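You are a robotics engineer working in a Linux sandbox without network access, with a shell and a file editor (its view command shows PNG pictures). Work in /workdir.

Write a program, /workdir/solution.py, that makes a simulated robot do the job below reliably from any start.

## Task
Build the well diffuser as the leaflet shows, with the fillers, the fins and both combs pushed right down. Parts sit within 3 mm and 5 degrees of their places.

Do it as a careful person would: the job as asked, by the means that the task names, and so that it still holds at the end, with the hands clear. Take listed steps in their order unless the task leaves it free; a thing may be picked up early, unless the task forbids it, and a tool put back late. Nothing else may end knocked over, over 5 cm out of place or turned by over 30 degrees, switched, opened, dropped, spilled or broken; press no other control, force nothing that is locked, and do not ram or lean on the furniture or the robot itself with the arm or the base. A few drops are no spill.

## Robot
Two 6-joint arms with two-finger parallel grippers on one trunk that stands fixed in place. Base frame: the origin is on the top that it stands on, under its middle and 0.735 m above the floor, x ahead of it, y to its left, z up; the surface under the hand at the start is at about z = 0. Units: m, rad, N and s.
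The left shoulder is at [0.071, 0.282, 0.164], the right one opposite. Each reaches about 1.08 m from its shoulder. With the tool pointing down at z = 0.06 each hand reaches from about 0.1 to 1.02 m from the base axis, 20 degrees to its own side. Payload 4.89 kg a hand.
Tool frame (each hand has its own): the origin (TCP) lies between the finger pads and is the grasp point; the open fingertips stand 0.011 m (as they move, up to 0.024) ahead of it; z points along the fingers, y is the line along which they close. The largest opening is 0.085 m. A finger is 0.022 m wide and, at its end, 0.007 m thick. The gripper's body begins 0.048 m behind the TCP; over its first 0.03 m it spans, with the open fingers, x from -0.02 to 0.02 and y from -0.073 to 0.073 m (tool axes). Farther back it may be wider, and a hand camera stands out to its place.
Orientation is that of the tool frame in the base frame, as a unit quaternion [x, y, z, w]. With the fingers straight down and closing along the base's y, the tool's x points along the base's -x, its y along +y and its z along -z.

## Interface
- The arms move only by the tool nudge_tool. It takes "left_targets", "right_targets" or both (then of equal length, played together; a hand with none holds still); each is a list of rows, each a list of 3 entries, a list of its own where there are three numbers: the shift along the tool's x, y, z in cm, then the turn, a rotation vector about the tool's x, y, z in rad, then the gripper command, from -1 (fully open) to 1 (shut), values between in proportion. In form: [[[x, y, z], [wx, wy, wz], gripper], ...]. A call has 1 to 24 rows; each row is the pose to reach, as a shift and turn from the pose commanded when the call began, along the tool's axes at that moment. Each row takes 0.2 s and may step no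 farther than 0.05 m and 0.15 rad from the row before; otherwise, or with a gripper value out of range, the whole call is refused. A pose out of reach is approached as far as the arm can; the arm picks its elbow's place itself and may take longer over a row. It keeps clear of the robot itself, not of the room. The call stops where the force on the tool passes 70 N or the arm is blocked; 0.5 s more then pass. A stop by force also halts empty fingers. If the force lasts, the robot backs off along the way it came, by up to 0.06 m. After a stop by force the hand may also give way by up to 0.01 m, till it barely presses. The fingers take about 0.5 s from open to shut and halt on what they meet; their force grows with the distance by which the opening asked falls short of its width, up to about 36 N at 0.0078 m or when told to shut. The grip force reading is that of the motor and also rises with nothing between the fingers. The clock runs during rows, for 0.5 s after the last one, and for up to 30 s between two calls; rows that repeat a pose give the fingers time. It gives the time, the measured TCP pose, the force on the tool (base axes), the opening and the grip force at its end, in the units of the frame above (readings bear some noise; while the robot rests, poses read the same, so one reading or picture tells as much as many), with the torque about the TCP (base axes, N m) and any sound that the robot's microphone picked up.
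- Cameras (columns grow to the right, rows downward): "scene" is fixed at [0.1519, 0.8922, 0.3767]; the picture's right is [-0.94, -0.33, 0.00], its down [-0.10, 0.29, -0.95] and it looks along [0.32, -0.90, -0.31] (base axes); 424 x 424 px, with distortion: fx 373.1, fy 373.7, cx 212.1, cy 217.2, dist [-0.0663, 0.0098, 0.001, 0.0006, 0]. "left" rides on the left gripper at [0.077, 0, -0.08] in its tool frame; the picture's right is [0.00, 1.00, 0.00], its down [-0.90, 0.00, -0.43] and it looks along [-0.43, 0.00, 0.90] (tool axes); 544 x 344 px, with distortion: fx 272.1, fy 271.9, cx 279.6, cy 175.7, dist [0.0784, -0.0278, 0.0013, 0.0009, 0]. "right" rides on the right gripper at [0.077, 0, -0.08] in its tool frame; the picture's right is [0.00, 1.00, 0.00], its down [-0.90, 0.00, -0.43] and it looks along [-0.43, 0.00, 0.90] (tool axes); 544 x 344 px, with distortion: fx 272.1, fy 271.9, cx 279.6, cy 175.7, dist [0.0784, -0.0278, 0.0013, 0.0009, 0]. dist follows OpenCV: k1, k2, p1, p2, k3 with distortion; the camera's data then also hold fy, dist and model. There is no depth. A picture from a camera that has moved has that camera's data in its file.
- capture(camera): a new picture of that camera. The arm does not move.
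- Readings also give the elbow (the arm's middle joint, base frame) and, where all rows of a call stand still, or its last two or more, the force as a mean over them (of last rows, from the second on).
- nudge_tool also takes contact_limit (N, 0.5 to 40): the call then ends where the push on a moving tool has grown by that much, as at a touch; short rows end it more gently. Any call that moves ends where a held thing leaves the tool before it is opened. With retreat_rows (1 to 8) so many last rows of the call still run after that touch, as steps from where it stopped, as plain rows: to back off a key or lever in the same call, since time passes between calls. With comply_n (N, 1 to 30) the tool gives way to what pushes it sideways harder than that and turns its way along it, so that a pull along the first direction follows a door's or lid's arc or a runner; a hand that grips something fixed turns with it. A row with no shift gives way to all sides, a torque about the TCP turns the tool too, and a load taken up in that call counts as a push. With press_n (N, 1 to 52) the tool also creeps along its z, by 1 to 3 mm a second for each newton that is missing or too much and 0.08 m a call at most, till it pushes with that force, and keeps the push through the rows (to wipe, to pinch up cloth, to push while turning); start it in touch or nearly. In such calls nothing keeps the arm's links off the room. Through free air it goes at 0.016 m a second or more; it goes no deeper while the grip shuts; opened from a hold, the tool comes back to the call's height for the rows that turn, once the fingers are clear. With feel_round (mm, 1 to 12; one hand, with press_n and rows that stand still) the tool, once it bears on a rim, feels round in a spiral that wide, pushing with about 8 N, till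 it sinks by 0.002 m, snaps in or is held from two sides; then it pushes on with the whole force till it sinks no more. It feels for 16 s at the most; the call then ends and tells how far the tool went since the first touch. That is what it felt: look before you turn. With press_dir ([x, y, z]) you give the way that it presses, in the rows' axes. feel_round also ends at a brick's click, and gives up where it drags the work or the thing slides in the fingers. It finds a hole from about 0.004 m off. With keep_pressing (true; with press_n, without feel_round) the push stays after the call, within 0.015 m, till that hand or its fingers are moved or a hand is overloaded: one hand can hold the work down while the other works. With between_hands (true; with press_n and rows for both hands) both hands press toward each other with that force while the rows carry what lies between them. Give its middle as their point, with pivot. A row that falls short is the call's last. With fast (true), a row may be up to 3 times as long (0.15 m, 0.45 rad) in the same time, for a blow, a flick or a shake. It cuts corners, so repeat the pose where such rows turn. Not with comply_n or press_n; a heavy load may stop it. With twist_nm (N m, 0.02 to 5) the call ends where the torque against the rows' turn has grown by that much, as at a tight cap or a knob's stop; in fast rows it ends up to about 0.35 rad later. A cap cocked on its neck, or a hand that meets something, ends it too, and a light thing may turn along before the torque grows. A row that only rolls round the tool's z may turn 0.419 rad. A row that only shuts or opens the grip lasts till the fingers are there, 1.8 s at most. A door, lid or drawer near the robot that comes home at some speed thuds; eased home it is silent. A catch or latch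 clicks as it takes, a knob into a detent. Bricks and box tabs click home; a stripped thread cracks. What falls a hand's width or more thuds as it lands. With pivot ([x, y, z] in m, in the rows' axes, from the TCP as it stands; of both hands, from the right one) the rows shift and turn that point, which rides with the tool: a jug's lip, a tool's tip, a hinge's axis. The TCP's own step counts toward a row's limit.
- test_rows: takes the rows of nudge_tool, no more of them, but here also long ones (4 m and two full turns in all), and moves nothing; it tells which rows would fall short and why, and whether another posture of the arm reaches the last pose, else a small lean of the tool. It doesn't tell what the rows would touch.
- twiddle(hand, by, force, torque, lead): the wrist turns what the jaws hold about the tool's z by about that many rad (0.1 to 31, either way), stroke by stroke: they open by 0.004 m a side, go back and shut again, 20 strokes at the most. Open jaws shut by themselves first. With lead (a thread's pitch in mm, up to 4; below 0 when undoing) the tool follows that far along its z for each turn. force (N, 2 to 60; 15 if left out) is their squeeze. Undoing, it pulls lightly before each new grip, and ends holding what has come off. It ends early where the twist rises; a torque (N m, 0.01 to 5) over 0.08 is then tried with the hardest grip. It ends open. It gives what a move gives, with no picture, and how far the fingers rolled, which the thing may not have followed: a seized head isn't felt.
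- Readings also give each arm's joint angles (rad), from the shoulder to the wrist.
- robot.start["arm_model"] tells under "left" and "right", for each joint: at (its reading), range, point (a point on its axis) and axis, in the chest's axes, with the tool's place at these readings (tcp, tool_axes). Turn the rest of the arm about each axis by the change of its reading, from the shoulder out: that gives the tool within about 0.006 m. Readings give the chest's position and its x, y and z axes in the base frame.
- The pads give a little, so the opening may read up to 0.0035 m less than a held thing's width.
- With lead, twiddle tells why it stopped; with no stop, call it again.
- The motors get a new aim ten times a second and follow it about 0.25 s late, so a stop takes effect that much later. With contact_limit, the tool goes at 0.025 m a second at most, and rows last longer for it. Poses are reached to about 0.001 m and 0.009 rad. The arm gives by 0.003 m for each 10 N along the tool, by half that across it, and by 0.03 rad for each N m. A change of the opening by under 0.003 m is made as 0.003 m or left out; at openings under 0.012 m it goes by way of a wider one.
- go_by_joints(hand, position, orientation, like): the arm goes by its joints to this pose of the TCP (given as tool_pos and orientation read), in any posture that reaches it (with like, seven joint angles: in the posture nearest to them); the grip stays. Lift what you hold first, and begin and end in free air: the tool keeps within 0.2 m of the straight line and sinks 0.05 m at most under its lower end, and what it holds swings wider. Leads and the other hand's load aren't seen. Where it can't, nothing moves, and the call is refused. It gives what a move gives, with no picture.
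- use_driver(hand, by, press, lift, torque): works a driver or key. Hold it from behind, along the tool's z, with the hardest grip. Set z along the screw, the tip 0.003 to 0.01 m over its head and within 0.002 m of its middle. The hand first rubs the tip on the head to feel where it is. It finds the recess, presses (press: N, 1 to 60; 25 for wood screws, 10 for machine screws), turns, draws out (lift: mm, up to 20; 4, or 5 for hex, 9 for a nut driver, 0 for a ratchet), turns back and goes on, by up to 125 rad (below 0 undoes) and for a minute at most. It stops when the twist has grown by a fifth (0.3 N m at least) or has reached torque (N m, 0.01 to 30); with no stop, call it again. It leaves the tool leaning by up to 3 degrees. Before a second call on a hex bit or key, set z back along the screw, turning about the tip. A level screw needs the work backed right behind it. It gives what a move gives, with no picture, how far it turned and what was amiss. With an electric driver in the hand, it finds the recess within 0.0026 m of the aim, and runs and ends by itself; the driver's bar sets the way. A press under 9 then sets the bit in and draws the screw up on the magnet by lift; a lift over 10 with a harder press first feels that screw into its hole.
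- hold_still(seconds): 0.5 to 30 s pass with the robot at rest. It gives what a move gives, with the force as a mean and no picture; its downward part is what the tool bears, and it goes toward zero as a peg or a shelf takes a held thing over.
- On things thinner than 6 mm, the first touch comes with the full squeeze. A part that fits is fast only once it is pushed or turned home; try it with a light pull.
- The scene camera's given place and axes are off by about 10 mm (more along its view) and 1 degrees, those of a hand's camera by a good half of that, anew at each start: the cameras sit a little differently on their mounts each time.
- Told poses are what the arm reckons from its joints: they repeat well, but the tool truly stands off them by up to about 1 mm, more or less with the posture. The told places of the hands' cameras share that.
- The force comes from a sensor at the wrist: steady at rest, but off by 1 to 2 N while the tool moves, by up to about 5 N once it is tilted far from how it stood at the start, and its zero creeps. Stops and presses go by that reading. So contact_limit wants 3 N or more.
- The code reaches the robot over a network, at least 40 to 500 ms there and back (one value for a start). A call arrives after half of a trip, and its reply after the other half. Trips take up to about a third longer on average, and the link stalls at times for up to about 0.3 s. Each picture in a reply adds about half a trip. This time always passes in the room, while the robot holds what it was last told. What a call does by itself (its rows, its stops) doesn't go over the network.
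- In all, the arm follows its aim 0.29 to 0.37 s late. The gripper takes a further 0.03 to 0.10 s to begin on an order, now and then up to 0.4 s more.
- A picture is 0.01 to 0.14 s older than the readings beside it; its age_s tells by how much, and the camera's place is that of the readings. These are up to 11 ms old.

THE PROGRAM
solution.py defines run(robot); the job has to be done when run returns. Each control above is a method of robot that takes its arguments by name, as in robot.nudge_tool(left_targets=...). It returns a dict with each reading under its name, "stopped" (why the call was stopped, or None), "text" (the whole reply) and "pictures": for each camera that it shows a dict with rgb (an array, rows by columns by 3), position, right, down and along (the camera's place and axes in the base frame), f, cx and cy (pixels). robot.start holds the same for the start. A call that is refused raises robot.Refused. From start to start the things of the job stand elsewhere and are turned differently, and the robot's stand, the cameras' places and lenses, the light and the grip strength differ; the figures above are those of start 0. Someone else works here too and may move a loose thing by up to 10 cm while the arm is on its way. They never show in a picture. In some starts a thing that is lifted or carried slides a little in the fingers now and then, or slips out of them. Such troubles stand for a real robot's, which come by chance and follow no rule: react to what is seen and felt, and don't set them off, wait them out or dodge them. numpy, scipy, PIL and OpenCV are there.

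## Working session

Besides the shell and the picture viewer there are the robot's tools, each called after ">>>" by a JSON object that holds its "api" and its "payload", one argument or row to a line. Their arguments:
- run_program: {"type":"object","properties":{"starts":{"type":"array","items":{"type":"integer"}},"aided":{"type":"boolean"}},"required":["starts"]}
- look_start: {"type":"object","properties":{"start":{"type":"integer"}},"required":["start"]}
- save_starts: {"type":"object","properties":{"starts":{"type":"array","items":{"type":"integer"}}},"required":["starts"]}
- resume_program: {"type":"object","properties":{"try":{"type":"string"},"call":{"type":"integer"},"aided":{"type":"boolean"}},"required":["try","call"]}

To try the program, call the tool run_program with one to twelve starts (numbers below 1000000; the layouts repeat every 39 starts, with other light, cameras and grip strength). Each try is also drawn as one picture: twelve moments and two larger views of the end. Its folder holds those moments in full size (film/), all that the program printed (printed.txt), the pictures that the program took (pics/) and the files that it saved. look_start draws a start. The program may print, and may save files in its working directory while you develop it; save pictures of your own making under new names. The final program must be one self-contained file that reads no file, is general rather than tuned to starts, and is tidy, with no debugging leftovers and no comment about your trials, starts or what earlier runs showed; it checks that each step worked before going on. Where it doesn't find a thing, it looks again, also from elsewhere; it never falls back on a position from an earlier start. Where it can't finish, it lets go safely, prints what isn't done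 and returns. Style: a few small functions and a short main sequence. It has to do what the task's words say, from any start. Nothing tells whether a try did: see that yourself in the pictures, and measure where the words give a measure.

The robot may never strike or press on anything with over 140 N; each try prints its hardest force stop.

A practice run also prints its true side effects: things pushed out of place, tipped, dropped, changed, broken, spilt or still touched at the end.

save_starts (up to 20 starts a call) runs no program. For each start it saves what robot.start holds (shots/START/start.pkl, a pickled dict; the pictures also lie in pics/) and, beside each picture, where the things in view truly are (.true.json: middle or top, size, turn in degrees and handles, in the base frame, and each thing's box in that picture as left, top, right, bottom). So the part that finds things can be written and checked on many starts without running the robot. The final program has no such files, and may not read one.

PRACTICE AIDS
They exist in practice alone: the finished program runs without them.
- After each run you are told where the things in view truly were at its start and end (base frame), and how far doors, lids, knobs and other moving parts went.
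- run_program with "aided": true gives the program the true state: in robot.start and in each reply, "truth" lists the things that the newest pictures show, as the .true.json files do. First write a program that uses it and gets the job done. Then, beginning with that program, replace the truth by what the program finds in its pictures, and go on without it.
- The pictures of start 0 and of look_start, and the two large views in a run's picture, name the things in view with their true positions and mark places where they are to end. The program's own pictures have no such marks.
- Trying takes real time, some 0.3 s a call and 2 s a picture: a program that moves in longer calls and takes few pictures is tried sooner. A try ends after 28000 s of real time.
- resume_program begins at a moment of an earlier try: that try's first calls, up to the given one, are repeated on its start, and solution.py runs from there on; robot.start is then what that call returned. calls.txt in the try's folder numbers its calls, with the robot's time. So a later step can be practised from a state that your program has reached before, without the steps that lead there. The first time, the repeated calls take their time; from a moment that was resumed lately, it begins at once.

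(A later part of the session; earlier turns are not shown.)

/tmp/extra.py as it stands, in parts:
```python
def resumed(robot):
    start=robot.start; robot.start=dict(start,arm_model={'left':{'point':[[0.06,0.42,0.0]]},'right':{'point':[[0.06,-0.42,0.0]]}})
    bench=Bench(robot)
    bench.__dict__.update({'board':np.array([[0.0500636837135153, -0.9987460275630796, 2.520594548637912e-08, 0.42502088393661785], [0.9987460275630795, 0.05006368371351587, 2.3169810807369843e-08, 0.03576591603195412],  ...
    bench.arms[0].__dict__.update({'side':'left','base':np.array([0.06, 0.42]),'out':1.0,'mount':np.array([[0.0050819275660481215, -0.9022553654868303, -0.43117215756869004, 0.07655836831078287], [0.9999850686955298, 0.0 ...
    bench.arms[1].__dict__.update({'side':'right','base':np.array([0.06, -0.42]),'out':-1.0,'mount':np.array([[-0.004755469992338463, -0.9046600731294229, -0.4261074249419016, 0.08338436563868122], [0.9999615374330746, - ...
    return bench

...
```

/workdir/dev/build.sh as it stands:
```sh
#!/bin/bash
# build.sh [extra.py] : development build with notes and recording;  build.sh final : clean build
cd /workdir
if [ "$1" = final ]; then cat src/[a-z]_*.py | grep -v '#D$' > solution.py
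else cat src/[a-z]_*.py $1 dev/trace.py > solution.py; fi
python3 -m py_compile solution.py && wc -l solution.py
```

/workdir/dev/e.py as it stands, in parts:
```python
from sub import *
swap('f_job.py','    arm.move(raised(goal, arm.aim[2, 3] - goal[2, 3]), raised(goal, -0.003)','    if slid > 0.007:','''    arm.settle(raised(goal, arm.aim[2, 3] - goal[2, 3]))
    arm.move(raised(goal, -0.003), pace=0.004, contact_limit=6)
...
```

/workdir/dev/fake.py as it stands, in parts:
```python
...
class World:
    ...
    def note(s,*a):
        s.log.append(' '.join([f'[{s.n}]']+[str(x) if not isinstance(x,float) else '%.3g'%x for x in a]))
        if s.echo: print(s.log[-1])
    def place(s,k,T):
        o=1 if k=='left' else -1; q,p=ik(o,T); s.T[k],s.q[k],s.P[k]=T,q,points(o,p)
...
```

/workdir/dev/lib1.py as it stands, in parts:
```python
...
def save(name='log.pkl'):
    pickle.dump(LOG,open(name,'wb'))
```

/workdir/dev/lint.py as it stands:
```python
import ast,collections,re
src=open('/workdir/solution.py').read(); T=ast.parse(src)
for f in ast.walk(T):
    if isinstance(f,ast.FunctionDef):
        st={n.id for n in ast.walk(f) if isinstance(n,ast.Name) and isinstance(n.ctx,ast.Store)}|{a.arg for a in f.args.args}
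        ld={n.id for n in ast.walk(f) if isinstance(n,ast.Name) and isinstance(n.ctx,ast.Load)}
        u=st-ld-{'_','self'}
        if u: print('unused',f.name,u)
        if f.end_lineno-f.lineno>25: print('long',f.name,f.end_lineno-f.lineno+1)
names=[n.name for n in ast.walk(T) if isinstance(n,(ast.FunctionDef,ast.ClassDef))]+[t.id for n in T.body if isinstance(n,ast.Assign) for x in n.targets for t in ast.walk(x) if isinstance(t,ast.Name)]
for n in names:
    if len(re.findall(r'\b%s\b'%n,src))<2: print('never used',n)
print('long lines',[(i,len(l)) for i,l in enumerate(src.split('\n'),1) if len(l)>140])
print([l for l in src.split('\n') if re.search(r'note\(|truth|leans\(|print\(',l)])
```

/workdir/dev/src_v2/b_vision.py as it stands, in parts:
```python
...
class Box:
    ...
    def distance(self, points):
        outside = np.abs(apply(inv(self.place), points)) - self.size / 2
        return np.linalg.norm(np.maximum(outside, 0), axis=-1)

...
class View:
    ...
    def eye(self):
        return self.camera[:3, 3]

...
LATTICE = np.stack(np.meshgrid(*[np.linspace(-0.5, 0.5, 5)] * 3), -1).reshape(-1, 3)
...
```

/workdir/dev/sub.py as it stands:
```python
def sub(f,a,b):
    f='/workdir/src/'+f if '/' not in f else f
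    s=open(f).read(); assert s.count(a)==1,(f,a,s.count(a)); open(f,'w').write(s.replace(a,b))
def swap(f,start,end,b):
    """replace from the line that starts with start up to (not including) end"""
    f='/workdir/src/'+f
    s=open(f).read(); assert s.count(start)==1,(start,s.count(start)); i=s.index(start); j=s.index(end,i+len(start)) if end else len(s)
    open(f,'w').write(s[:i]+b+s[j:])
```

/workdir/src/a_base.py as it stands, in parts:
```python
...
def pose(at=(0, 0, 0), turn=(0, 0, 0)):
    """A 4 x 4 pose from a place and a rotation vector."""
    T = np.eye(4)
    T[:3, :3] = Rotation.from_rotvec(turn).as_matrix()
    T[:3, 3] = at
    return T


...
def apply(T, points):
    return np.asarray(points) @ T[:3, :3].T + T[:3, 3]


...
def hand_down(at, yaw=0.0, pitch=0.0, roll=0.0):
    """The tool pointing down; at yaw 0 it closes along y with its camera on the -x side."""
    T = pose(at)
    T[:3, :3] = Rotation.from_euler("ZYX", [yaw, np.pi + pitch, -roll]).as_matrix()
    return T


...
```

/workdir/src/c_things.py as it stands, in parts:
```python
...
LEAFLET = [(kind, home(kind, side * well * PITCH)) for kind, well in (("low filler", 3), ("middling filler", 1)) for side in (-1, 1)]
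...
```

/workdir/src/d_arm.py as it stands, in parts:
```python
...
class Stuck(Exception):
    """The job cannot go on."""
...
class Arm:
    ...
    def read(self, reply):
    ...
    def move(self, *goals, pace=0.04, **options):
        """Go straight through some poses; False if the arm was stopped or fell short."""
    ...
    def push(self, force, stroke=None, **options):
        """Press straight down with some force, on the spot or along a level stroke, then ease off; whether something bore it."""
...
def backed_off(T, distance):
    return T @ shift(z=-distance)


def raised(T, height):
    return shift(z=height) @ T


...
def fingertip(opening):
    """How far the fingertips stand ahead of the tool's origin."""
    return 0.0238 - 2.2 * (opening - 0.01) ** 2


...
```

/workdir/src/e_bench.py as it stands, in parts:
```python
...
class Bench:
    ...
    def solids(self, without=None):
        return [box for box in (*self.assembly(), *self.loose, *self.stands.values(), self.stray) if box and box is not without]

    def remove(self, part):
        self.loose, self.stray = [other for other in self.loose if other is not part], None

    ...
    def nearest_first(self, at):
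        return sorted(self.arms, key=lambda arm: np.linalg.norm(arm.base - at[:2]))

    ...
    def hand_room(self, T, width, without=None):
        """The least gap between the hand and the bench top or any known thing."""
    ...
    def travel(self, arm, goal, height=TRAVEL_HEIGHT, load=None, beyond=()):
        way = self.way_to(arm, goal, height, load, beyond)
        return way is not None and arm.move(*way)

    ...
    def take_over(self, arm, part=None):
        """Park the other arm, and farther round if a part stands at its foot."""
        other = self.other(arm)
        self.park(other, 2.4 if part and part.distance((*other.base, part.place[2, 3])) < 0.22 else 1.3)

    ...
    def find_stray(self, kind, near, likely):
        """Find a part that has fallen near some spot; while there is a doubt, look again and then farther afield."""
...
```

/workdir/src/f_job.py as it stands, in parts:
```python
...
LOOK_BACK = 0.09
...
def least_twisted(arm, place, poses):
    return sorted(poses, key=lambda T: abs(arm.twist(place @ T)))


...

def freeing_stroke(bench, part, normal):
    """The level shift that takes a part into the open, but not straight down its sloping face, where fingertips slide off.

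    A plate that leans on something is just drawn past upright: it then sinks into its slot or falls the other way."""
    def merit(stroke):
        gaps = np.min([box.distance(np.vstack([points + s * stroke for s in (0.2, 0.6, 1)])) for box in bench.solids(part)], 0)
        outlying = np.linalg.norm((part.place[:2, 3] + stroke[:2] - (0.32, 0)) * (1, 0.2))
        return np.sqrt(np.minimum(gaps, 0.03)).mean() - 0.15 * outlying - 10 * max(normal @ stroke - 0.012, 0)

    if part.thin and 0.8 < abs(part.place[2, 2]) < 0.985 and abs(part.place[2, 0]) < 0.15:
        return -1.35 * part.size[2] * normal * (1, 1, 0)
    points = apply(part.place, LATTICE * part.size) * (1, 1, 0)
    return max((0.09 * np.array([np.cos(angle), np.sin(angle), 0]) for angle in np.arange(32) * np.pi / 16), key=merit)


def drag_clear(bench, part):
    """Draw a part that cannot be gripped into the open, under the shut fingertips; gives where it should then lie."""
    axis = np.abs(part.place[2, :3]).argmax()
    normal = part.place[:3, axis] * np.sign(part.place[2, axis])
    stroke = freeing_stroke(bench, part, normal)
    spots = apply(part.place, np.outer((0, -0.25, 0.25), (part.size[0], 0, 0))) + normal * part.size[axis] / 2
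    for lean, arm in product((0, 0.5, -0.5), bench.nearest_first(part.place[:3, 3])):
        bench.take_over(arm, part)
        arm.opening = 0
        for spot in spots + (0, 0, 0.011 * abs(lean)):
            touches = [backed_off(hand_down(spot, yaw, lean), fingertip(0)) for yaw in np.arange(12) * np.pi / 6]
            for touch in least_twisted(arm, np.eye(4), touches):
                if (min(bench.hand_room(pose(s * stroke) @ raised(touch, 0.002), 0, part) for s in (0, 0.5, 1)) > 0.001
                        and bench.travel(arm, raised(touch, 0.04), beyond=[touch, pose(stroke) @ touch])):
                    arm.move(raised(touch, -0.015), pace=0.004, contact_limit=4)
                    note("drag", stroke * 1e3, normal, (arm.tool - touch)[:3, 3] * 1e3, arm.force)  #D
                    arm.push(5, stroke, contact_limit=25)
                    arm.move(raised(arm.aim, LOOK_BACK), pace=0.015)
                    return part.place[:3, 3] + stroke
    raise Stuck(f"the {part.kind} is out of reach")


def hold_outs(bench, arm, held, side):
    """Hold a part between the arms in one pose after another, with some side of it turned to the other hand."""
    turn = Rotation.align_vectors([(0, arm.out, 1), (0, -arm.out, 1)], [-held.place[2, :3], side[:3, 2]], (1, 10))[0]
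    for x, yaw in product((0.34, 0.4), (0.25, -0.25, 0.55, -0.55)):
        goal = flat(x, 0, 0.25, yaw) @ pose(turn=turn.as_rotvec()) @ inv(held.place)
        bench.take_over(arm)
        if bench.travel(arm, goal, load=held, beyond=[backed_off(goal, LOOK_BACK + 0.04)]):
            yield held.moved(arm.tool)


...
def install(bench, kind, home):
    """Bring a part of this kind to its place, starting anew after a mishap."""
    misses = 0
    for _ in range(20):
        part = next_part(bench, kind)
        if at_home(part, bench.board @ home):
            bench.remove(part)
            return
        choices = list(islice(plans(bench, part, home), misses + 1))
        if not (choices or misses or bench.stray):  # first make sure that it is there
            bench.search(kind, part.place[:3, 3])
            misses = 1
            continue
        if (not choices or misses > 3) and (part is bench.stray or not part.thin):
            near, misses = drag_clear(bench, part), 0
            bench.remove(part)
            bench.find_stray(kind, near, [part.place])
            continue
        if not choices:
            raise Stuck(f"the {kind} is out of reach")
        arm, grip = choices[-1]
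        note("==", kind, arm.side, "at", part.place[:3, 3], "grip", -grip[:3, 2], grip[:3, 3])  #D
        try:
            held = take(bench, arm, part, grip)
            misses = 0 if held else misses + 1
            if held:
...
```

```bash
cd /workdir/dev; cat n.sh; ls ../runs | tail -8; ls ../runs/089*; ./n.sh $(ls ../runs | grep 089 | grep 12 | head -1) 2>/dev/null | grep -E "drag|stray|==|DROP" | tail -60
```

```text
#!/bin/bash
# n.sh [run] : notes of a run (newest by default)
d=${1:-$(ls -d /workdir/runs/*/ | tail -1)}; [ -d "$d" ] || d=$(ls -d /workdir/runs/*$1 | tail -1); sed 's/  */ /g; s/\[ /[/g; s/ \]/]/g' $d/notes.txt | cut -c1-170
086_start8
087_start326
088_start1
088_start12
088_start17
088_start26
089_start12
089_start26
../runs/089_start12:
calls.pkl
calls.txt
film
film.png
notes.txt
pics
printed.txt
solution.py

../runs/089_start26:
calls.pkl
calls.txt
film
film.png
notes.txt
pics
printed.txt
solution.py
[1430] stray? 0.279 -0.065 0 [0.405 0.05 0.039] [-0.013 0.848 0.53]
[1430] stray? 0.484 0.0715 0 [0.412 -0.003 0.039] [0.04 0.833 0.552]
[1430] stray? 0.444 0.0038 0 [0.406 0.027 0.041] [0.029 0.875 0.483]
[1430] stray? 0.516 0.106 0 [0.411 0.001 0.038] [0.046 0.832 0.553]
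[1430] stray? 0.48 0.11 0 [0.409 0.02 0.038] [0.008 0.827 0.562]
[1430] stray? 0.809 0.103 0 [0.41 0.013 0.038] [0.01 0.826 0.564]
[1430] stray? 0.809 0.103 0 [0.41 0.013 0.038] [0.01 0.826 0.564]
[1430] stray? 0.805 0.103 0 [0.41 0.013 0.038] [0.01 0.826 0.564]
[1430] stray? 0.81 0.103 0 [0.41 0.013 0.038] [0.01 0.826 0.564]
[1430] stray? 0.797 0.103 0 [0.41 0.013 0.038] [0.01 0.825 0.565]
[1430] stray? 0.81 0.103 0 [0.41 0.013 0.038] [0.01 0.826 0.564]
[1430] stray? 0.81 0.103 0 [0.41 0.013 0.038] [0.01 0.826 0.564]
[1430] stray? 0.804 0.103 0 [0.41 0.013 0.038] [0.01 0.826 0.564]
[1430] stray? 0.807 0.103 0 [0.41 0.013 0.038] [0.01 0.826 0.564]
[1430] stray 0.861 [0.41 0.013 0.038] [0.01 0.826 0.564]
[1437] drag [-0. -90. 0.] [-0.559 -0.078 0.826] [-1. -0.5 -2.8] [0.3 0.2 -1.3]
[1469] stray? 0.767 0.101 0 [0.411 0.012 0.038] [0.011 0.825 0.565]
[1469] stray? 0.444 0.115 0.12 [0.413 0.01 0.034] [0.059 0.914 0.401]
[1469] stray? 0.492 0.127 0 [0.412 0.004 0.038] [0.016 0.836 0.548]
[1469] stray? 0 0.097 0.936 [0.416 0.008 0.006] [0.043 0.999 0.008]
[1469] stray? 0.499 0.127 0 [0.412 0.004 0.038] [0.014 0.834 0.551]
[1469] stray? 0.325 -0.0733 0 [0.415 -0.024 0.038] [0.002 0.83 0.558]
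[1469] stray? 0.3 -0.0852 0 [0.404 0.046 0.043] [0.013 0.901 0.433]
[1469] stray? 0.474 0.0727 0 [0.413 -0.003 0.038] [0.029 0.837 0.547]
[1469] stray? 0.465 -0.0126 0.016 [0.406 0.025 0.044] [0.05 0.908 0.415]
[1469] stray? 0.515 0.0985 0 [0.412 0. 0.039] [0.079 0.849 0.522]
[1469] stray? 0.463 0.107 0 [0.41 0.019 0.038] [0.013 0.826 0.564]
[1469] stray? 0.772 0.101 0 [0.411 0.012 0.038] [0.011 0.825 0.565]
[1469] stray? 0.767 0.101 0 [0.411 0.012 0.038] [0.011 0.825 0.565]
[1469] stray? 0.777 0.101 0 [0.411 0.012 0.038] [0.011 0.825 0.565]
[1469] stray? 0.755 0.1 0 [0.411 0.012 0.038] [0.011 0.826 0.564]
[1469] stray? 0.747 0.0997 0 [0.411 0.012 0.038] [0.013 0.828 0.561]
[1469] stray? 0.758 0.1 0 [0.411 0.012 0.038] [0.012 0.826 0.564]
[1469] stray? 0.774 0.101 0 [0.411 0.012 0.038] [0.011 0.825 0.565]
[1469] stray? 0.767 0.101 0 [0.411 0.012 0.038] [0.011 0.825 0.565]
[1469] stray? 0.77 0.101 0 [0.411 0.012 0.038] [0.011 0.825 0.565]
[1469] stray 0.828 [0.411 0.012 0.038] [0.011 0.825 0.565]
[1476] drag [-0. -90. 0.] [-0.56 -0.075 0.825] [-0.9 -0.1 -3.] [0.4 0.2 -0.8]
[1508] stray? 0.807 0.1 0 [0.412 0.011 0.038] [0.011 0.825 0.564]
[1508] stray? 0.377 0.105 0.544 [0.418 -0.003 0.017] [0.283 0.954 0.099]
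[1508] stray? 0.53 0.128 0 [0.413 0.003 0.038] [0.018 0.829 0.559]
[1508] stray? 0.529 0.128 0 [0.413 0.003 0.038] [0.016 0.829 0.559]
[1508] stray? 0.544 0.128 0 [0.413 0.003 0.038] [0.013 0.826 0.563]
[1508] stray? 0.355 -0.0646 0 [0.416 -0.023 0.038] [0.013 0.826 0.564]
[1508] stray? 0.306 -0.0803 0 [0.405 0.047 0.043] [0.028 0.897 0.441]
[1508] stray? 0.499 0.0752 0 [0.414 -0.004 0.038] [0.031 0.834 0.551]
[1508] stray? 0.453 -0.00231 0 [0.407 0.025 0.042] [0.032 0.89 0.454]
[1508] stray? 0.507 0.103 0 [0.413 -0.001 0.038] [0.047 0.833 0.551]
[1508] stray? 0.504 0.108 0 [0.411 0.018 0.038] [0.01 0.826 0.563]
[1508] stray? 0.807 0.1 0 [0.412 0.011 0.038] [0.011 0.825 0.564]
[1508] stray? 0.812 0.1 0 [0.412 0.011 0.038] [0.011 0.826 0.564]
[1508] stray? 0.809 0.1 0 [0.412 0.011 0.038] [0.011 0.825 0.564]
[1508] stray? 0.807 0.1 0 [0.412 0.011 0.038] [0.011 0.826 0.564]
[1508] stray? 0.809 0.1 0 [0.412 0.011 0.038] [0.011 0.826 0.564]
[1508] stray? 0.807 0.1 0 [0.412 0.011 0.038] [0.011 0.826 0.564]
[1508] stray? 0.81 0.1 0 [0.412 0.011 0.038] [0.011 0.825 0.564]
[1508] stray? 0.811 0.1 0 [0.412 0.011 0.038] [0.011 0.826 0.564]
[1508] stray? 0.81 0.1 0 [0.412 0.011 0.038] [0.011 0.825 0.564]
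[1508] stray 0.863 [0.412 0.011 0.038] [0.011 0.826 0.564]
[1515] drag [-0. -90. 0.] [-0.56 -0.073 0.826] [-0.3 -0.1 -2.5] [-0.2 0.1 -1.3]
```

```bash
cd /workdir/dev; cat > /tmp/e1.py <<'EOF'
from sub import *
f='f_job.py'
sub(f,'''def freeing_stroke(bench, part, normal):
    """The level shift that takes a part into the open, but not straight down its sloping face, where fingertips slide off.
''','''def freeing_stroke(bench, part, normal, futile):
    """A level shift that takes a part into the open: unlike the futile ones, and not down its face, where fingertips slide off.
''')
sub(f,'''        return np.sqrt(np.minimum(gaps, 0.03)).mean() - 0.15 * outlying - 10 * max(normal @ stroke - 0.012, 0)
''','''        alike = sum(stroke @ other > 0.6 * stroke @ stroke for other in futile)
        return np.sqrt(np.minimum(gaps, 0.03)).mean() - 0.15 * outlying - 10 * max(normal @ stroke - 0.012, 0) - 0.3 * alike
''')
sub(f,'''def drag_clear(bench, part):
    """Draw a part that cannot be gripped into the open, under the shut fingertips; gives where it should then lie."""''','''def drag_clear(bench, part, futile):
    """Draw a part that cannot be gripped into the open, under the shut fingertips; gives the stroke."""''')
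sub(f,'stroke = freeing_stroke(bench, part, normal)','stroke = freeing_stroke(bench, part, normal, futile)')
sub(f,'return part.place[:3, 3] + stroke','return stroke')
sub(f,'''    misses = 0
    for _ in range(20):''','''    misses, futile = 0, []
    for _ in range(20):''')
sub(f,'''            near, misses = drag_clear(bench, part), 0
            bench.remove(part)
            bench.find_stray(kind, near, [part.place])
''','''            stroke, misses = drag_clear(bench, part, futile), 0
            bench.remove(part)
            bench.find_stray(kind, part.place[:3, 3] + stroke, [part.place])
            futile = futile + [stroke] if np.linalg.norm((bench.stray.place - part.place)[:3, 3]) < 0.012 else []
''')
EOF
cat sub.py; cp /tmp/e1.py e_tmp.py; python3 e_tmp.py; rm e_tmp.py; ./n.sh 089_start12 | grep -E "drag|stray |==|DROP" | head -70 | tail -45; cat /tmp/y.py
```

```text
def sub(f,a,b):
    f='/workdir/src/'+f if '/' not in f else f
    s=open(f).read(); assert s.count(a)==1,(f,a,s.count(a)); open(f,'w').write(s.replace(a,b))
def swap(f,start,end,b):
    """replace from the line that starts with start up to (not including) end"""
    f='/workdir/src/'+f
    s=open(f).read(); assert s.count(start)==1,(start,s.count(start)); i=s.index(start); j=s.index(end,i+len(start)) if end else len(s)
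    open(f,'w').write(s[:i]+b+s[j:])
[569] drag [34.4 -83.1 0.] [0.538 0.088 0.839] [-0. 0. -1.6] [1. -1.2 -0.7]
[597] stray 0.881 [0.247 -0.026 0.039] [0.011 -0.842 0.54]
[604] drag [34.4 -83.1 0.] [0.533 0.087 0.842] [0.5 0.4 7.1] [0.9 -0.7 -0.3]
[632] stray 0.88 [0.248 -0.033 0.039] [0.018 -0.846 0.533]
[639] drag [34.4 -83.1 0.] [0.527 0.086 0.846] [-0.1 -0. 7.3] [0.9 -0.9 0.1]
[667] stray 0.95 [0.25 -0.048 0.039] [0.064 -0.858 0.51]
[668] == fin right at [0.25 -0.048 0.039] grip [-0. -1. 0.] [-0.049 -0.015 0.]
[722] == fin left at [0.354 0.245 0.045] grip [-0. -0. 1.] [-0.016 0. 0.041]
[769] == fin left at [0.352 0.273 0.045] grip [-0. -0. 1.] [-0.016 0. 0.047]
[809] == fin left at [0.349 0.301 0.045] grip [-0. -0. 1.] [-0.016 0. 0.047]
[852] == fin left at [0.347 0.329 0.045] grip [-0. -0. 1.] [-0.016 0. 0.041]
[872] DROPPED fin [0.36 0.04 0.156]
[898] stray 0.8 [0.401 0.033 0.039] [0.007 0.831 0.557]
[923] stray 0.836 [0.401 0.034 0.039] [0.003 0.83 0.557]
[930] drag [-0. -90. 0.] [-0.547 -0.105 0.83] [-0.9 0.1 6.6] [-0.4 0.5 3.7]
[962] stray 0.869 [0.401 0.031 0.038] [0.005 0.831 0.556]
[969] drag [-0. -90. 0.] [-0.546 -0.105 0.831] [-0.2 -0.6 -2.3] [0.1 -0.8 0.]
[1001] stray 0.871 [0.401 0.027 0.038] [0.014 0.824 0.566]
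[1008] drag [-0. -90. 0.] [-0.556 -0.106 0.824] [0.4 -0. -2.1] [0. -1.2 -0.3]
[1040] stray 0.879 [0.403 0.022 0.038] [0.008 0.825 0.565]
[1047] drag [-0. -90. 0.] [-0.558 -0.093 0.825] [0.6 -0. -2.2] [-0.1 -1.4 -0.2]
[1079] stray 0.86 [0.403 0.022 0.038] [0.011 0.826 0.564]
[1086] drag [-0. -90. 0.] [-0.556 -0.095 0.826] [-1.1 -0.3 -3.] [-1.2 -0.9 0.]
[1118] stray 0.871 [0.404 0.021 0.038] [0.01 0.825 0.565]
[1125] drag [-0. -90. 0.] [-0.558 -0.091 0.825] [-0.9 -0.2 -3.2] [-0.7 -0.8 -0.9]
[1157] stray 0.864 [0.404 0.02 0.038] [0.01 0.825 0.566]
[1164] drag [-0. -90. 0.] [-0.558 -0.09 0.825] [-1.5 -0.8 -3.2] [-0.7 -0.7 -0.9]
[1196] stray 0.853 [0.405 0.019 0.038] [0.008 0.824 0.567]
[1203] drag [-0. -90. 0.] [-0.56 -0.087 0.824] [-1. -0.4 -3.1] [-0.7 -0.9 -0.7]
[1235] stray 0.858 [0.406 0.018 0.038] [0.01 0.825 0.564]
[1242] drag [-0. -90. 0.] [-0.558 -0.087 0.825] [-1.8 0.4 -3.3] [-0.3 -0.7 -0.8]
[1274] stray 0.872 [0.407 0.017 0.038] [0.011 0.825 0.565]
[1281] drag [-0. -90. 0.] [-0.559 -0.087 0.825] [-0.9 -0.3 -3.] [0. -0.2 -1.1]
[1313] stray 0.852 [0.407 0.016 0.038] [0.009 0.823 0.568]
[1320] drag [-0. -90. 0.] [-0.562 -0.083 0.823] [-0.9 0.6 -3.] [0.1 -0.2 -0.7]
[1352] stray 0.852 [0.408 0.015 0.038] [0.01 0.826 0.563]
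[1359] drag [-0. -90. 0.] [-0.557 -0.081 0.826] [-0.1 0.4 -2.4] [0.3 -0.2 -0.6]
[1391] stray 0.845 [0.409 0.014 0.038] [0.011 0.826 0.563]
[1398] drag [-0. -90. 0.] [-0.558 -0.08 0.826] [-1.3 -0.1 -3.5] [0.2 -0.2 -1.2]
[1430] stray 0.861 [0.41 0.013 0.038] [0.01 0.826 0.564]
[1437] drag [-0. -90. 0.] [-0.559 -0.078 0.826] [-1. -0.5 -2.8] [0.3 0.2 -1.3]
[1469] stray 0.828 [0.411 0.012 0.038] [0.011 0.825 0.565]
[1476] drag [-0. -90. 0.] [-0.56 -0.075 0.825] [-0.9 -0.1 -3.] [0.4 0.2 -0.8]
[1508] stray 0.863 [0.412 0.011 0.038] [0.011 0.826 0.564]
[1515] drag [-0. -90. 0.] [-0.56 -0.073 0.826] [-0.3 -0.1 -2.5] [-0.2 0.1 -1.3]

def run(robot):
    bench = resumed(robot)
    n0 = len(_CALLS)
    arm = bench.arms[0]; arm.read(robot.start); arm.holding = None; arm.aim = raised(arm.aim, -0.05)
    home = LEAFLET[len(bench.fitted)][1]
    arm.move(raised(arm.aim, 0.05))
    was = Part("fin", flat(*arm.tool[:2, 3], 0.045, yaw_of(arm.tool)))
    st = bench.stands["fin"]
    slots = [p.moved(st.place @ shift(z=-0.013)) for p in standing("fin", 8)]
    was = min(slots, key=lambda p: np.linalg.norm(p.place[:2, 3] - arm.tool[:2, 3]) + 10 * any(np.linalg.norm((p.place - q.place)[:3, 3]) < 0.012 for q in bench.loose))
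    bench.find_stray("fin", arm.tool[:3, 3], [was.place, bench.board @ home])
    global put
    put = lambda *a: True
    _d = drag_clear
    def limited(*a):
        if len(_CALLS) > 200: raise Stuck("enough")
        return _d(*a)
    globals()["drag_clear"] = limited
    install(bench, "fin", home)
    print("taken")
```

```bash
cd /workdir/dev; cat > /tmp/y.py <<'EOF'

def run(robot):
    bench = resumed(robot)
    for arm in bench.arms:
        arm.read(robot.start); arm.holding = None
    home = LEAFLET[len(bench.fitted)][1]
    bench.stray = None
    bench.find_stray("fin", np.array([0.401, 0.033, 0.04]), [bench.board @ home])
    _d = drag_clear
    def limited(*a):
        if len(_CALLS) > 330: raise Stuck("enough")
        return _d(*a)
    globals()["drag_clear"] = limited
    install(bench, "fin", home)
    print("installed")
EOF
sed -n '895,926p' ../runs/089_start12/calls.txt | cut -c1-120; time python3 resume.py 089_start12 898 /tmp/y.py
```

```text
895 1395.2 s test_rows
896 1400.2 s nudge_tool
897 1401.9 s nudge_tool
898 1402.0 s capture
899 1420.4 s test_rows
900 1423.9 s nudge_tool
901 1424.0 s capture
902 1424.1 s test_rows
903 1426.5 s nudge_tool
904 1426.5 s capture
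905 1426.7 s test_rows
906 1429.4 s nudge_tool
907 1429.5 s capture
908 1429.6 s test_rows
909 1433.2 s nudge_tool
910 1433.2 s capture
911 1433.4 s test_rows
912 1436.9 s nudge_tool
913 1437.0 s capture
914 1437.1 s test_rows
915 1439.5 s nudge_tool
916 1439.5 s capture
917 1439.7 s test_rows
918 1442.4 s nudge_tool
919 1442.5 s capture
920 1442.6 s test_rows
921 1447.6 s nudge_tool
922 1449.3 s nudge_tool
923 1449.4 s capture
924 1476.5 s test_rows
925 1482.1 s nudge_tool
926 1483.6 s nudge_tool
1795 solution.py
real	4m23.140s
user	4m21.307s
sys	0m3.543s
```

>>> {"api": "resume_program", "payload": {
  "try": "089_start12",
  "call": 898,
  "aided": false
}}

```text
start 12: the program ran to its end; ended at 1539 s after 67 calls; force stops 0; side effects: none; picture: runs/090_start12/film.png
truly, at the start (base frame, m): grooved backboard middle [0.319, 0.018, 0.016], turned -170.0 degrees; low well filler middle [0.216, -0.146, 0.012], turned -85.0 degrees; low well filler middle [0.276, -0.206, 0.012], turned -76.0 degrees; middling well filler middle [0.213, -0.283, 0.018], turned -113.0 degrees; middling well filler middle [0.417, -0.126, 0.018], turned -77.0 degrees; high well filler middle [0.42, -0.242, 0.024], turned 72.0 degrees; plywood fin middle [0.344, 0.384, 0.045], turned 4.0 degrees; plywood fin middle [0.346, 0.357, 0.045], turned 4.0 degrees; plywood fin middle [0.348, 0.329, 0.045], turned 4.0 degrees; plywood fin middle [0.35, 0.301, 0.045], turned 4.0 degrees; plywood fin middle [0.352, 0.273, 0.045], turned 4.0 degrees; plywood fin middle [0.354, 0.245, 0.045], turned 4.0 degrees; plywood fin middle [0.356, 0.217, 0.045], turned 4.0 degrees; plywood fin middle [0.358, 0.189, 0.045], turned 4.0 degrees; walnut comb middle [0.412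, -0.38, 0.04], turned -34.0 degrees; walnut comb middle [0.392, -0.41, 0.04], turned -34.0 degrees
truly, at the end (base frame, m): grooved backboard middle [0.322, 0.017, 0.016], turned -169.0 degrees; low well filler middle [0.221, -0.002, 0.03], turned 11.0 degrees; low well filler middle [0.422, 0.035, 0.03], turned 11.0 degrees; middling well filler middle [0.355, 0.023, 0.036], turned 11.0 degrees; middling well filler middle [0.288, 0.01, 0.036], turned 11.0 degrees; high well filler middle [0.322, 0.016, 0.042], turned -169.0 degrees; plywood fin middle [0.344, 0.384, 0.045], turned 4.0 degrees; plywood fin middle [0.346, 0.357, 0.045], turned 4.0 degrees; plywood fin middle [0.4, 0.031, 0.039], turned -79.0 degrees; plywood fin middle [0.339, 0.02, 0.045], turned -79.0 degrees; plywood fin middle [0.305, 0.014, 0.045], turned -79.0 degrees; plywood fin middle [0.272, 0.008, 0.045], turned -80.0 degrees; plywood fin middle [0.238, 0.001, 0.045], turned -79.0 degrees; plywood fin middle [0.205, -0.005, 0.045], turned -79.0 degrees; walnut comb middle [0.412, -0.38, 0.04], turned -34.0 degrees; walnut comb middle [0.392, -0.41, 0.04], turned -34.0 degrees
Traceback (most recent call last):
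  File "solution.py", line 1788, in run
    try: _run(_Proxy(robot))
         ~~~~^^^^^^^^^^^^^^^
  File "solution.py", line 1753, in run
    install(bench, "fin", home)
    ~~~~~~~^^^^^^^^^^^^^^^^^^^^
  File "solution.py", line 1678, in install
    stroke, misses = drag_clear(bench, part, futile), 0
                     ~~~~~~~~~~^^^^^^^^^^^^^^^^^^^^^
  File "solution.py", line 1751, in limited
    return _d(*a)
  File "solution.py", line 1435, in drag_clear
    raise Stuck(f"the {part.kind} is out of reach")
<run_path>.Stuck: the fin is out of reach
```

```bash
cd /workdir/dev; ./n.sh 090_start12 | grep -vE "stray\?" | tail -20; ls ../runs/090_start12/pics | tail -12
```

```text
[25] board 0.876 outline 2 [0.282 0.227] -0.0175
[25] cuts [2.83, 0.32]
[25] stray 0.851 [0.401 0.033 0.04] [0.007 0.829 0.56]
[32] drag [-0. -90. 0.] [-0.549 -0.108 0.829] [-0.4 0.1 7.5] [-0.1 -0.1 1.5]
[34] push 1 -> [0.8 0.1 1.] [0.3 -0.2 -0.9]
[64] board 0.84 outline 1 [-0.4 -1.1] -0.64
[64] cuts [2.82, 0.18]
[64] stray 0.867 [0.401 0.031 0.038] [0.011 0.826 0.563]
970_left.json
970_left.png
973_left.json
973_left.png
976_left.json
976_left.png
979_left.json
979_left.png
982_left.json
982_left.png
986_left.json
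986_left.png
```

View /workdir/runs/090_start12/film.png

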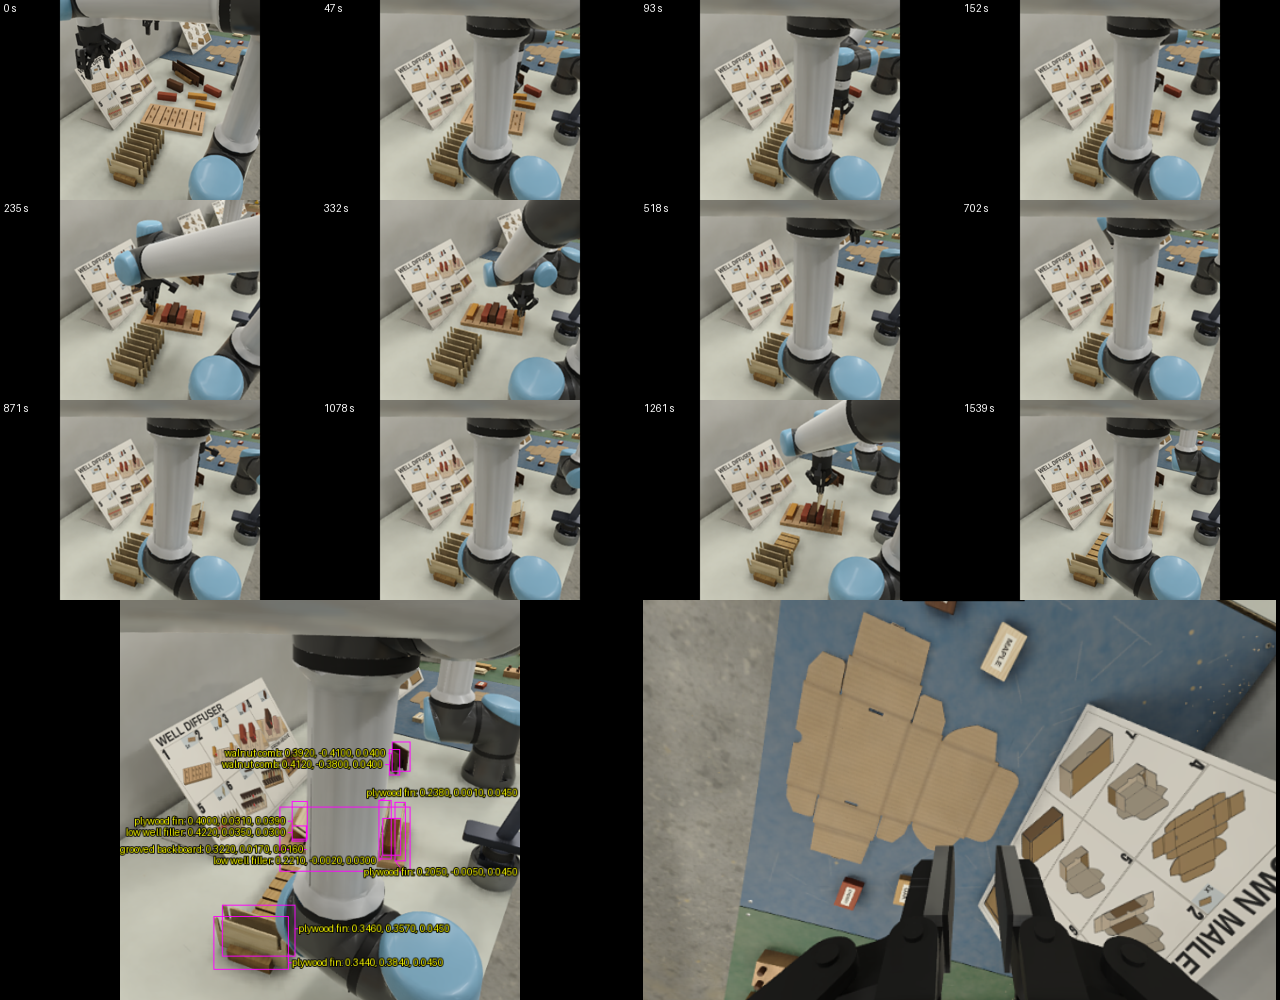

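```bash
cd /workdir/runs/090_start12/pics; python3 -c "
from PIL import Image
import glob
fs=sorted(glob.glob('9[6-8]*_left.png'))[-8:]
W=Image.new('RGB',(544*2,344*3))
for i,f in enumerate(fs[:6]): W.paste(Image.open(f),(544*(i%2),344*(i//2)))
W.save('/tmp/m.png'); print(fs)"; sed -n 1,80p /workdir/src/c_things.py
```

```text
['964_left.png', '967_left.png', '970_left.png', '973_left.png', '976_left.png', '979_left.png', '982_left.png', '986_left.png']


# ---------------------------------------------------------------- the board

BOARD = Box((0.276, 0.152, 0.018), shift(z=0.009))
BOARD_TOP = 0.018
PITCH = 0.034
GROOVE_WIDTH, GROOVE_LENGTH, GROOVE_FLOOR = 0.0048, 0.131, 0.008
GROOVES = (np.arange(8) - 3.5) * PITCH
HALF_TURN = np.radians(np.arange(0, 180, 4.0))


def groove_edges(x):
    found = []
    for side in (-1, 1):
        wall, end = x + side * GROOVE_WIDTH / 2, side * GROOVE_LENGTH / 2
        found.append(edge((wall, -0.062, BOARD_TOP), (wall, 0.062, BOARD_TOP), (side, 0, 0), 0.008))
        found.append(edge((x - 0.002, end, BOARD_TOP), (x + 0.002, end, BOARD_TOP), (0, side, 0), 0.0013))
    return np.vstack(found)


def assembly_model(fitted):
    """The edges of the board with some parts in it as seen from an eye, and what may hide them when it lies at a pose."""
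    plates = [part for part in fitted if part.thin]
    grooves = [groove_edges(x) for x in GROOVES if not any(abs(part.place[0, 3] - x) < 0.001 for part in plates)]
    cores = [Box(part.size - 0.0005, part.place) for part in fitted] + dowels(np.eye(4))

    def edges(eye):
        found = [BOARD.edges(eye), *grooves]
        for part in plates:
            samples = part.edges(eye)
            found.append(samples[~part.in_notch(apply(inv(part.place), samples[:, :3]))])
        found = np.vstack(found)
        return found[found[:, 2] > BOARD_TOP - 1e-6]

    return edges, lambda place: [box.moved(place) for box in cores]


def dowels(board):
    return [Box((0.009, 0.009, 0.013), board @ shift(well * PITCH, y, 0.0255))
            for well in (-3, -1, 0, 1, 3) for y in (-0.03, 0.03)]


def blobs(view, mask, height, least):
    """Middle and radius, on a level plane, of the patches of a mask that are big enough."""
    labels, _ = ndimage.label(mask)
    for k, window in enumerate(ndimage.find_objects(labels)):
        if np.sum(labels[window] == k + 1) > 30:
            rows, columns = window
            ends = np.array([view.ground((c, r), height) for c in (columns.start, columns.stop) for r in (rows.start, rows.stop)])
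            radius = np.linalg.norm(ends - ends.mean(0), axis=1).max()
            if least < radius < 0.5:
                yield ends.mean(0), radius


def evidence(view, kind, hidden=()):
    return np.where(view.covered([*view.fingers, *hidden]), 0.5, view.wood(kind)).astype(np.float32)


def calibrate(views, board, fitted):
    """Where the camera really sits on the hand, and the board, from several views of the board."""
    mount = views[-1].mount

    def unpack(x):
        for view in views:
            view.mount = mount @ pose(x[3:6], x[6:])
        return board @ flat(x[0], x[1], 0, x[2])

    spread = [0.02, 0.02, 0.05] + [0.005, 0.005, 0.03] + [0.005] * 3
    return align(views, *assembly_model(fitted), unpack, spread, (10, 7, 4, 2, 2))


def fit_board(view, guess, fitted, hidden, spread, reaches):
    """The best fit of the board's edges from a guess, or from a little beside it; gives the share that fits and the pose."""
    edges, cores = assembly_model(fitted)
    fits = []
    for x, y in ((0, 0), (-0.004, 0), (0.004, 0), (0, -0.003), (0, 0.003)):
        place, share, _ = align([view], edges, lambda place: [*cores(place), *hidden],
                                lambda change: guess @ shift(x, y) @ pose(change[:3], change[3:]), spread, reaches)
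        fits.append((share, place))
```

View /tmp/m.png

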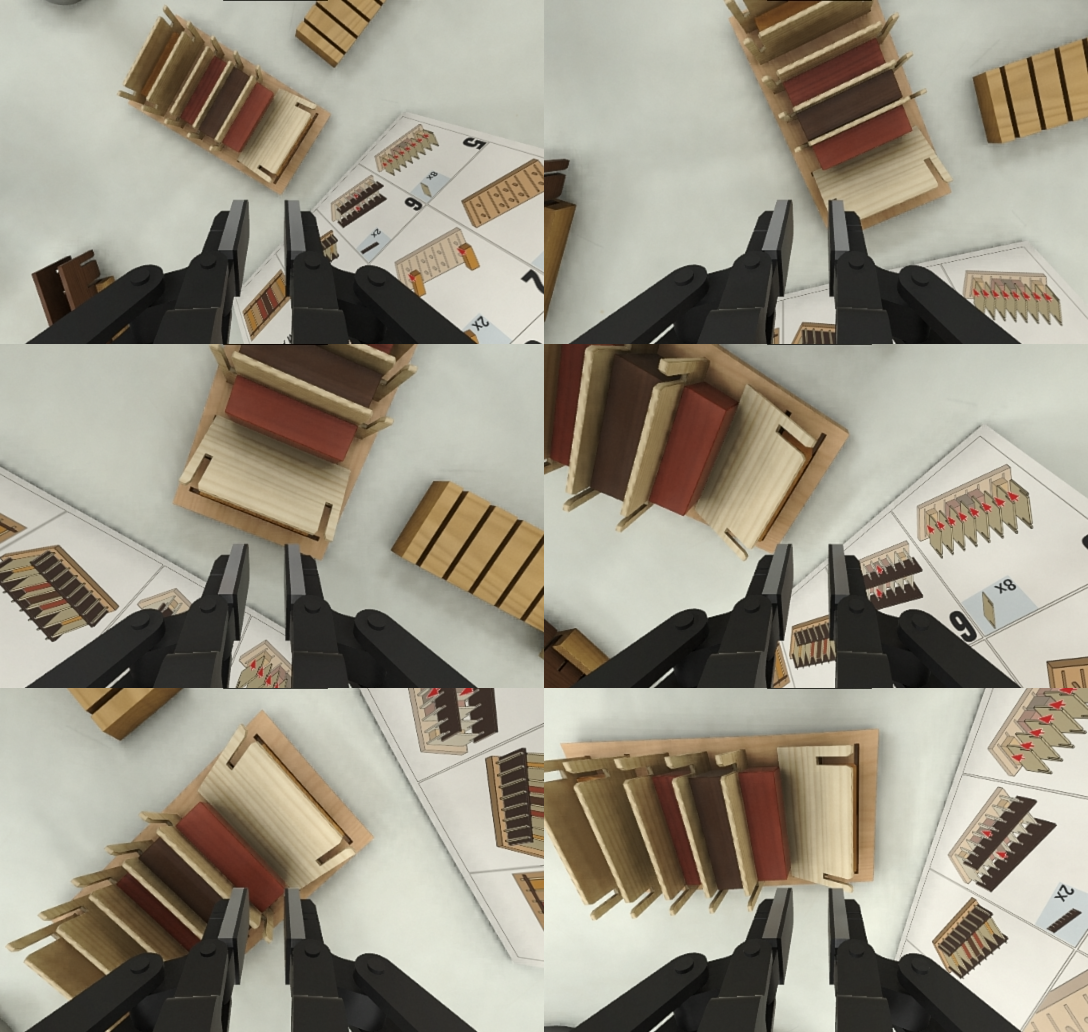

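```bash
cd /workdir/dev; cat > e_tmp.py <<'EOF'
from sub import *
f='f_job.py'
swap(f,'def freeing_stroke(','def hold_outs(','''def freeing_strokes(bench, part, normal, futile):
    """Level shifts that may free a part, the best first: unlike the futile ones, and not down its face, where fingertips slide off.

    A plate that leans on something is just drawn past upright; one that is caught by its foot is drawn up its slope."""
    def merit(stroke):
        gaps = np.min([box.distance(np.vstack([points + s * stroke for s in (0.2, 0.6, 1)])) for box in bench.solids(part)], 0)
        outlying = np.linalg.norm((part.place[:2, 3] + stroke[:2] - (0.32, 0)) * (1, 0.2))
        alike = sum(stroke @ other > 0.6 * stroke @ stroke for other in futile)
        return np.sqrt(np.minimum(gaps, 0.03)).mean() - 0.15 * outlying - 10 * max(normal @ stroke - 0.012, 0) - 0.3 * alike

    uphill = -part.size[2] * normal * (1, 1, 0)
    if part.thin and 0.8 < abs(part.place[2, 2]) < 0.985 and abs(part.place[2, 0]) < 0.15:
        return [1.35 * uphill]
    points = apply(part.place, LATTICE * part.size) * (1, 1, 0)
    strokes = sorted((0.09 * np.array([np.cos(angle), np.sin(angle), 0]) for angle in np.arange(32) * np.pi / 16), key=merit)
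    return [uphill] * int(len(futile) % 2 and normal[2] < 0.95) + strokes[:-13:-4]


def drag_clear(bench, part, futile):
    """Draw a part that cannot be gripped into the open, under the shut fingertips; gives the stroke."""
    axis = np.abs(part.place[2, :3]).argmax()
    normal = part.place[:3, axis] * np.sign(part.place[2, axis])
    spots = apply(part.place, np.outer((0, -0.25, 0.25), (part.size[0], 0, 0))) + normal * part.size[axis] / 2
    for stroke, lean, arm in product(freeing_strokes(bench, part, normal, futile), (0, 0.5, -0.5), bench.nearest_first(spots[0])):
        bench.take_over(arm, part)
        arm.opening, climb = 0, stroke + (0, 0, np.clip(-normal @ stroke / normal[2], 0, 0.02))
        for spot in spots + (0, 0, 0.011 * abs(lean)):
            touches = [backed_off(hand_down(spot, yaw, lean), fingertip(0)) for yaw in np.arange(12) * np.pi / 6]
            for touch in least_twisted(arm, np.eye(4), touches):
                if (min(bench.hand_room(pose(s * climb) @ raised(touch, 0.002), 0, part) for s in (0, 0.5, 1)) > 0.001
                        and bench.travel(arm, raised(touch, 0.04), beyond=[touch, pose(stroke) @ touch])):
                    arm.move(raised(touch, -0.015), pace=0.004, contact_limit=4)
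                    note("drag", stroke * 1e3, normal, (arm.tool - touch)[:3, 3] * 1e3, arm.force)  #D
                    arm.push(5, stroke, contact_limit=25)
                    arm.move(raised(arm.aim, LOOK_BACK), pace=0.015)
                    return stroke
    raise Stuck(f"the {part.kind} is out of reach")


''')
EOF
python3 e_tmp.py; rm e_tmp.py; ./build.sh /tmp/extra.py
```

```text
1796 solution.py
```

>>> {"api": "resume_program", "payload": {
  "try": "089_start12",
  "call": 898,
  "aided": false
}}

```text
start 12: the program ran to its end; ended at 2117 s after 353 calls; force stops 0; side effects: none; picture: runs/091_start12/film.png
truly, at the start (base frame, m): grooved backboard middle [0.319, 0.018, 0.016], turned -170.0 degrees; low well filler middle [0.216, -0.146, 0.012], turned -85.0 degrees; low well filler middle [0.276, -0.206, 0.012], turned -76.0 degrees; middling well filler middle [0.213, -0.283, 0.018], turned -113.0 degrees; middling well filler middle [0.417, -0.126, 0.018], turned -77.0 degrees; high well filler middle [0.42, -0.242, 0.024], turned 72.0 degrees; plywood fin middle [0.344, 0.384, 0.045], turned 4.0 degrees; plywood fin middle [0.346, 0.357, 0.045], turned 4.0 degrees; plywood fin middle [0.348, 0.329, 0.045], turned 4.0 degrees; plywood fin middle [0.35, 0.301, 0.045], turned 4.0 degrees; plywood fin middle [0.352, 0.273, 0.045], turned 4.0 degrees; plywood fin middle [0.354, 0.245, 0.045], turned 4.0 degrees; plywood fin middle [0.356, 0.217, 0.045], turned 4.0 degrees; plywood fin middle [0.358, 0.189, 0.045], turned 4.0 degrees; walnut comb middle [0.412, -0.38, 0.04], turned -34.0 degrees; walnut comb middle [0.392, -0.41, 0.04], turned -34.0 degrees
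truly, at the end (base frame, m): grooved backboard middle [0.356, 0.019, 0.016], turned -170.0 degrees; low well filler middle [0.255, 0.001, 0.03], turned 10.0 degrees; low well filler middle [0.456, 0.036, 0.03], turned 9.0 degrees; middling well filler middle [0.389, 0.024, 0.036], turned 10.0 degrees; high well filler middle [0.356, 0.018, 0.042], turned -170.0 degrees; plywood fin middle [0.344, 0.384, 0.045], turned 4.0 degrees; plywood fin middle [0.346, 0.357, 0.045], turned 4.0 degrees; plywood fin middle [0.516, -0.013, 0.016], turned -88.0 degrees; plywood fin middle [0.372, 0.022, 0.045], turned -80.0 degrees; plywood fin middle [0.239, -0.002, 0.045], turned -80.0 degrees; walnut comb middle [0.412, -0.38, 0.04], turned -34.0 degrees; walnut comb middle [0.392, -0.41, 0.04], turned -34.0 degrees; maple sample middle [0.34, -0.744, 0.008], turned -101.0 degrees; three-inch tile block middle [0.456, 0.677, 0.038], turned -101.0 degrees; walnut sample middle [0.245, -0.688, 0.008], turned -92.0 degrees; leaflet middle [0.553, -0.995, 0.133], turned -96.0 degrees
Traceback (most recent call last):
  File "solution.py", line 1789, in run
    try: _run(_Proxy(robot))
         ~~~~^^^^^^^^^^^^^^^
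  File "solution.py", line 1754, in run
    install(bench, "fin", home)
    ~~~~~~~^^^^^^^^^^^^^^^^^^^^
  File "solution.py", line 1679, in install
    stroke, misses = drag_clear(bench, part, futile), 0
                     ~~~~~~~~~~^^^^^^^^^^^^^^^^^^^^^
  File "solution.py", line 1751, in limited
    if len(_CALLS) > 330: raise Stuck("enough")
                          ^^^^^^^^^^^^^^^^^^^^^
<run_path>.Stuck: enough
```

```bash
cd /workdir/dev; ./n.sh | grep -vE "stray\?" | tail -50
```

```text
[25] board 0.886 outline 0 [0.108 -0.138] -0.159
[25] cuts [2.61, 0.31]
[25] stray 0.849 [0.401 0.033 0.039] [0.008 0.83 0.557]
[32] drag [-0. -90. 0.] [-0.547 -0.108 0.83] [-0.7 0.5 7.7] [-0.3 -0.1 1.3]
[34] push 5 -> [-0.4 0.9 1.] [0. 0. 0.]
[64] board 0.84 outline 1 [-0.022 -0.836] -0.647
[64] cuts [2.82, 0.16]
[64] stray 0.846 [0.401 0.031 0.038] [0.012 0.825 0.565]
[71] drag [40.9 8.5 -0.] [-0.553 -0.115 0.825] [-0.074 -0.704 -0.821] [-1.4 -1.2 -0.2]
[73] push 5 -> [0.7 0.7 1.] [1. 0.5 -2.4]
[99] board 0.829 outline 3 [20.4 0.2] 7
[99] cuts [2.52, 0.32]
[99] stray 0.901 [0.421 0.036 0.039] [0.009 0.823 0.567]
[106] drag [-0. -90. 0.] [-0.557 -0.111 0.823] [1. -0. 8.5] [-0.1 0.2 2.]
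[108] push 1.4 -> [-0.1 0.3 3.] [0.1 0. 0.]
[138] board 0.801 outline 1 [-0.159 -0.462] -0.583
[138] cuts [3.11, 0.13]
[138] stray 0.866 [0.422 0.028 0.039] [0.007 0.841 0.541]
[145] drag [39.2 8.1 -0.] [-0.53 -0.11 0.841] [0.153 -0.06 -0.783] [-1. -0.8 0.3]
[147] push 5 -> [-2.5 -1.6 4.4] [0.1 0.1 0.]
[173] board 0.84 outline 3 [18.5 -0.2] 8.99
[173] cuts [0.02, 2.81]
[173] stray 0.955 [0.452 0.035 0.044] [0.002 1. -0.005]
[180] drag [90. 0. 0.] [0.005 -0.001 1.] [0.029 -0.358 0.777] [0.6 0.3 1.6]
[182] push 2.5 -> [-1.7 0. 2.6] [-0.1 0. 0.]
[202] board 0.718 outline 21 [0.368 -0.103] -1.52
[202] cuts [0.01, 2.92]
[202] stray 0.906 [0.494 0.042 0.028] [0.009 0.7 -0.714]
[209] drag [83.1 34.4 0.] [-0.685 -0.143 0.714] [0.9 0. -4.1] [0.3 -0.1 0.6]
[211] push 0.8 -> [-1.5 0.2 1.8] [0.2 0.2 -0.3]
[240] board 0.375 outline 75 [0.2 1.2] -16
[240] cuts [0.02, 3.1]
[240] stray 0.983 [0.517 0.046 0.015] [-0.001 0.915 -0.404]
[247] drag [17.6 88.3 0.] [0.404 0.01 0.915] [1.1 0.5 4.4] [1.6 0.4 1.5]
[249] push 0.1 -> [0.3 -0.1 0.2] [0.2 0. -1.1]
[269] board 0.767 outline 60 [0.259 0.206] -4.24
[269] cuts [0.04, 2.53]
[269] stray 1 [0.518 0.051 0.014] [-0.034 0.958 -0.284]
[276] drag [50. -74.8 0.] [0.282 0.048 0.958] [0.6 0.1 3.7] [0.8 0.3 1.]
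[278] push 2.4 -> [-2.2 1. 1.1] [0.1 -0.5 -0.1]
[311] board 0.724 outline 66 [-0.037 -0.545] -2.07
[311] cuts [0.04, 3.27]
[311] stray 1.12 [0.521 0.047 0.013] [-0.031 0.959 -0.281]
[318] drag [-34.4 -83.1 0.] [0.278 0.052 0.959] [1.4 -0.9 4.2] [1. 0.4 1.]
[320] push 5 -> [0.6 1.9 1.7] [-1. -0.7 -0.1]
[350] board 0.837 outline 3 [-5.7 -3.7] -19.4
[350] cuts [0.02, 2.39]
[350] stray 1.12 [0.516 -0.012 0.015] [-0.046 0.945 -0.325]
```

```bash
cd /workdir; dev/build.sh final; python3 dev/lint.py | tail -20; cp solution.py dev/final_v3.py; awk 'length>140' solution.py | wc -l; awk '{ if (length>m) m=length } END {print m}' solution.py; grep -nE "note\(|truth|open\(|leans\(|true_stray" solution.py
```

```text
1700 solution.py
long match_edges 30
long locate_stray 32
long gauge 28
long install 37
long lines []
['        print(f"Not finished: {why}. Still to go in: {left or \'nothing\'}")']
0
140
```

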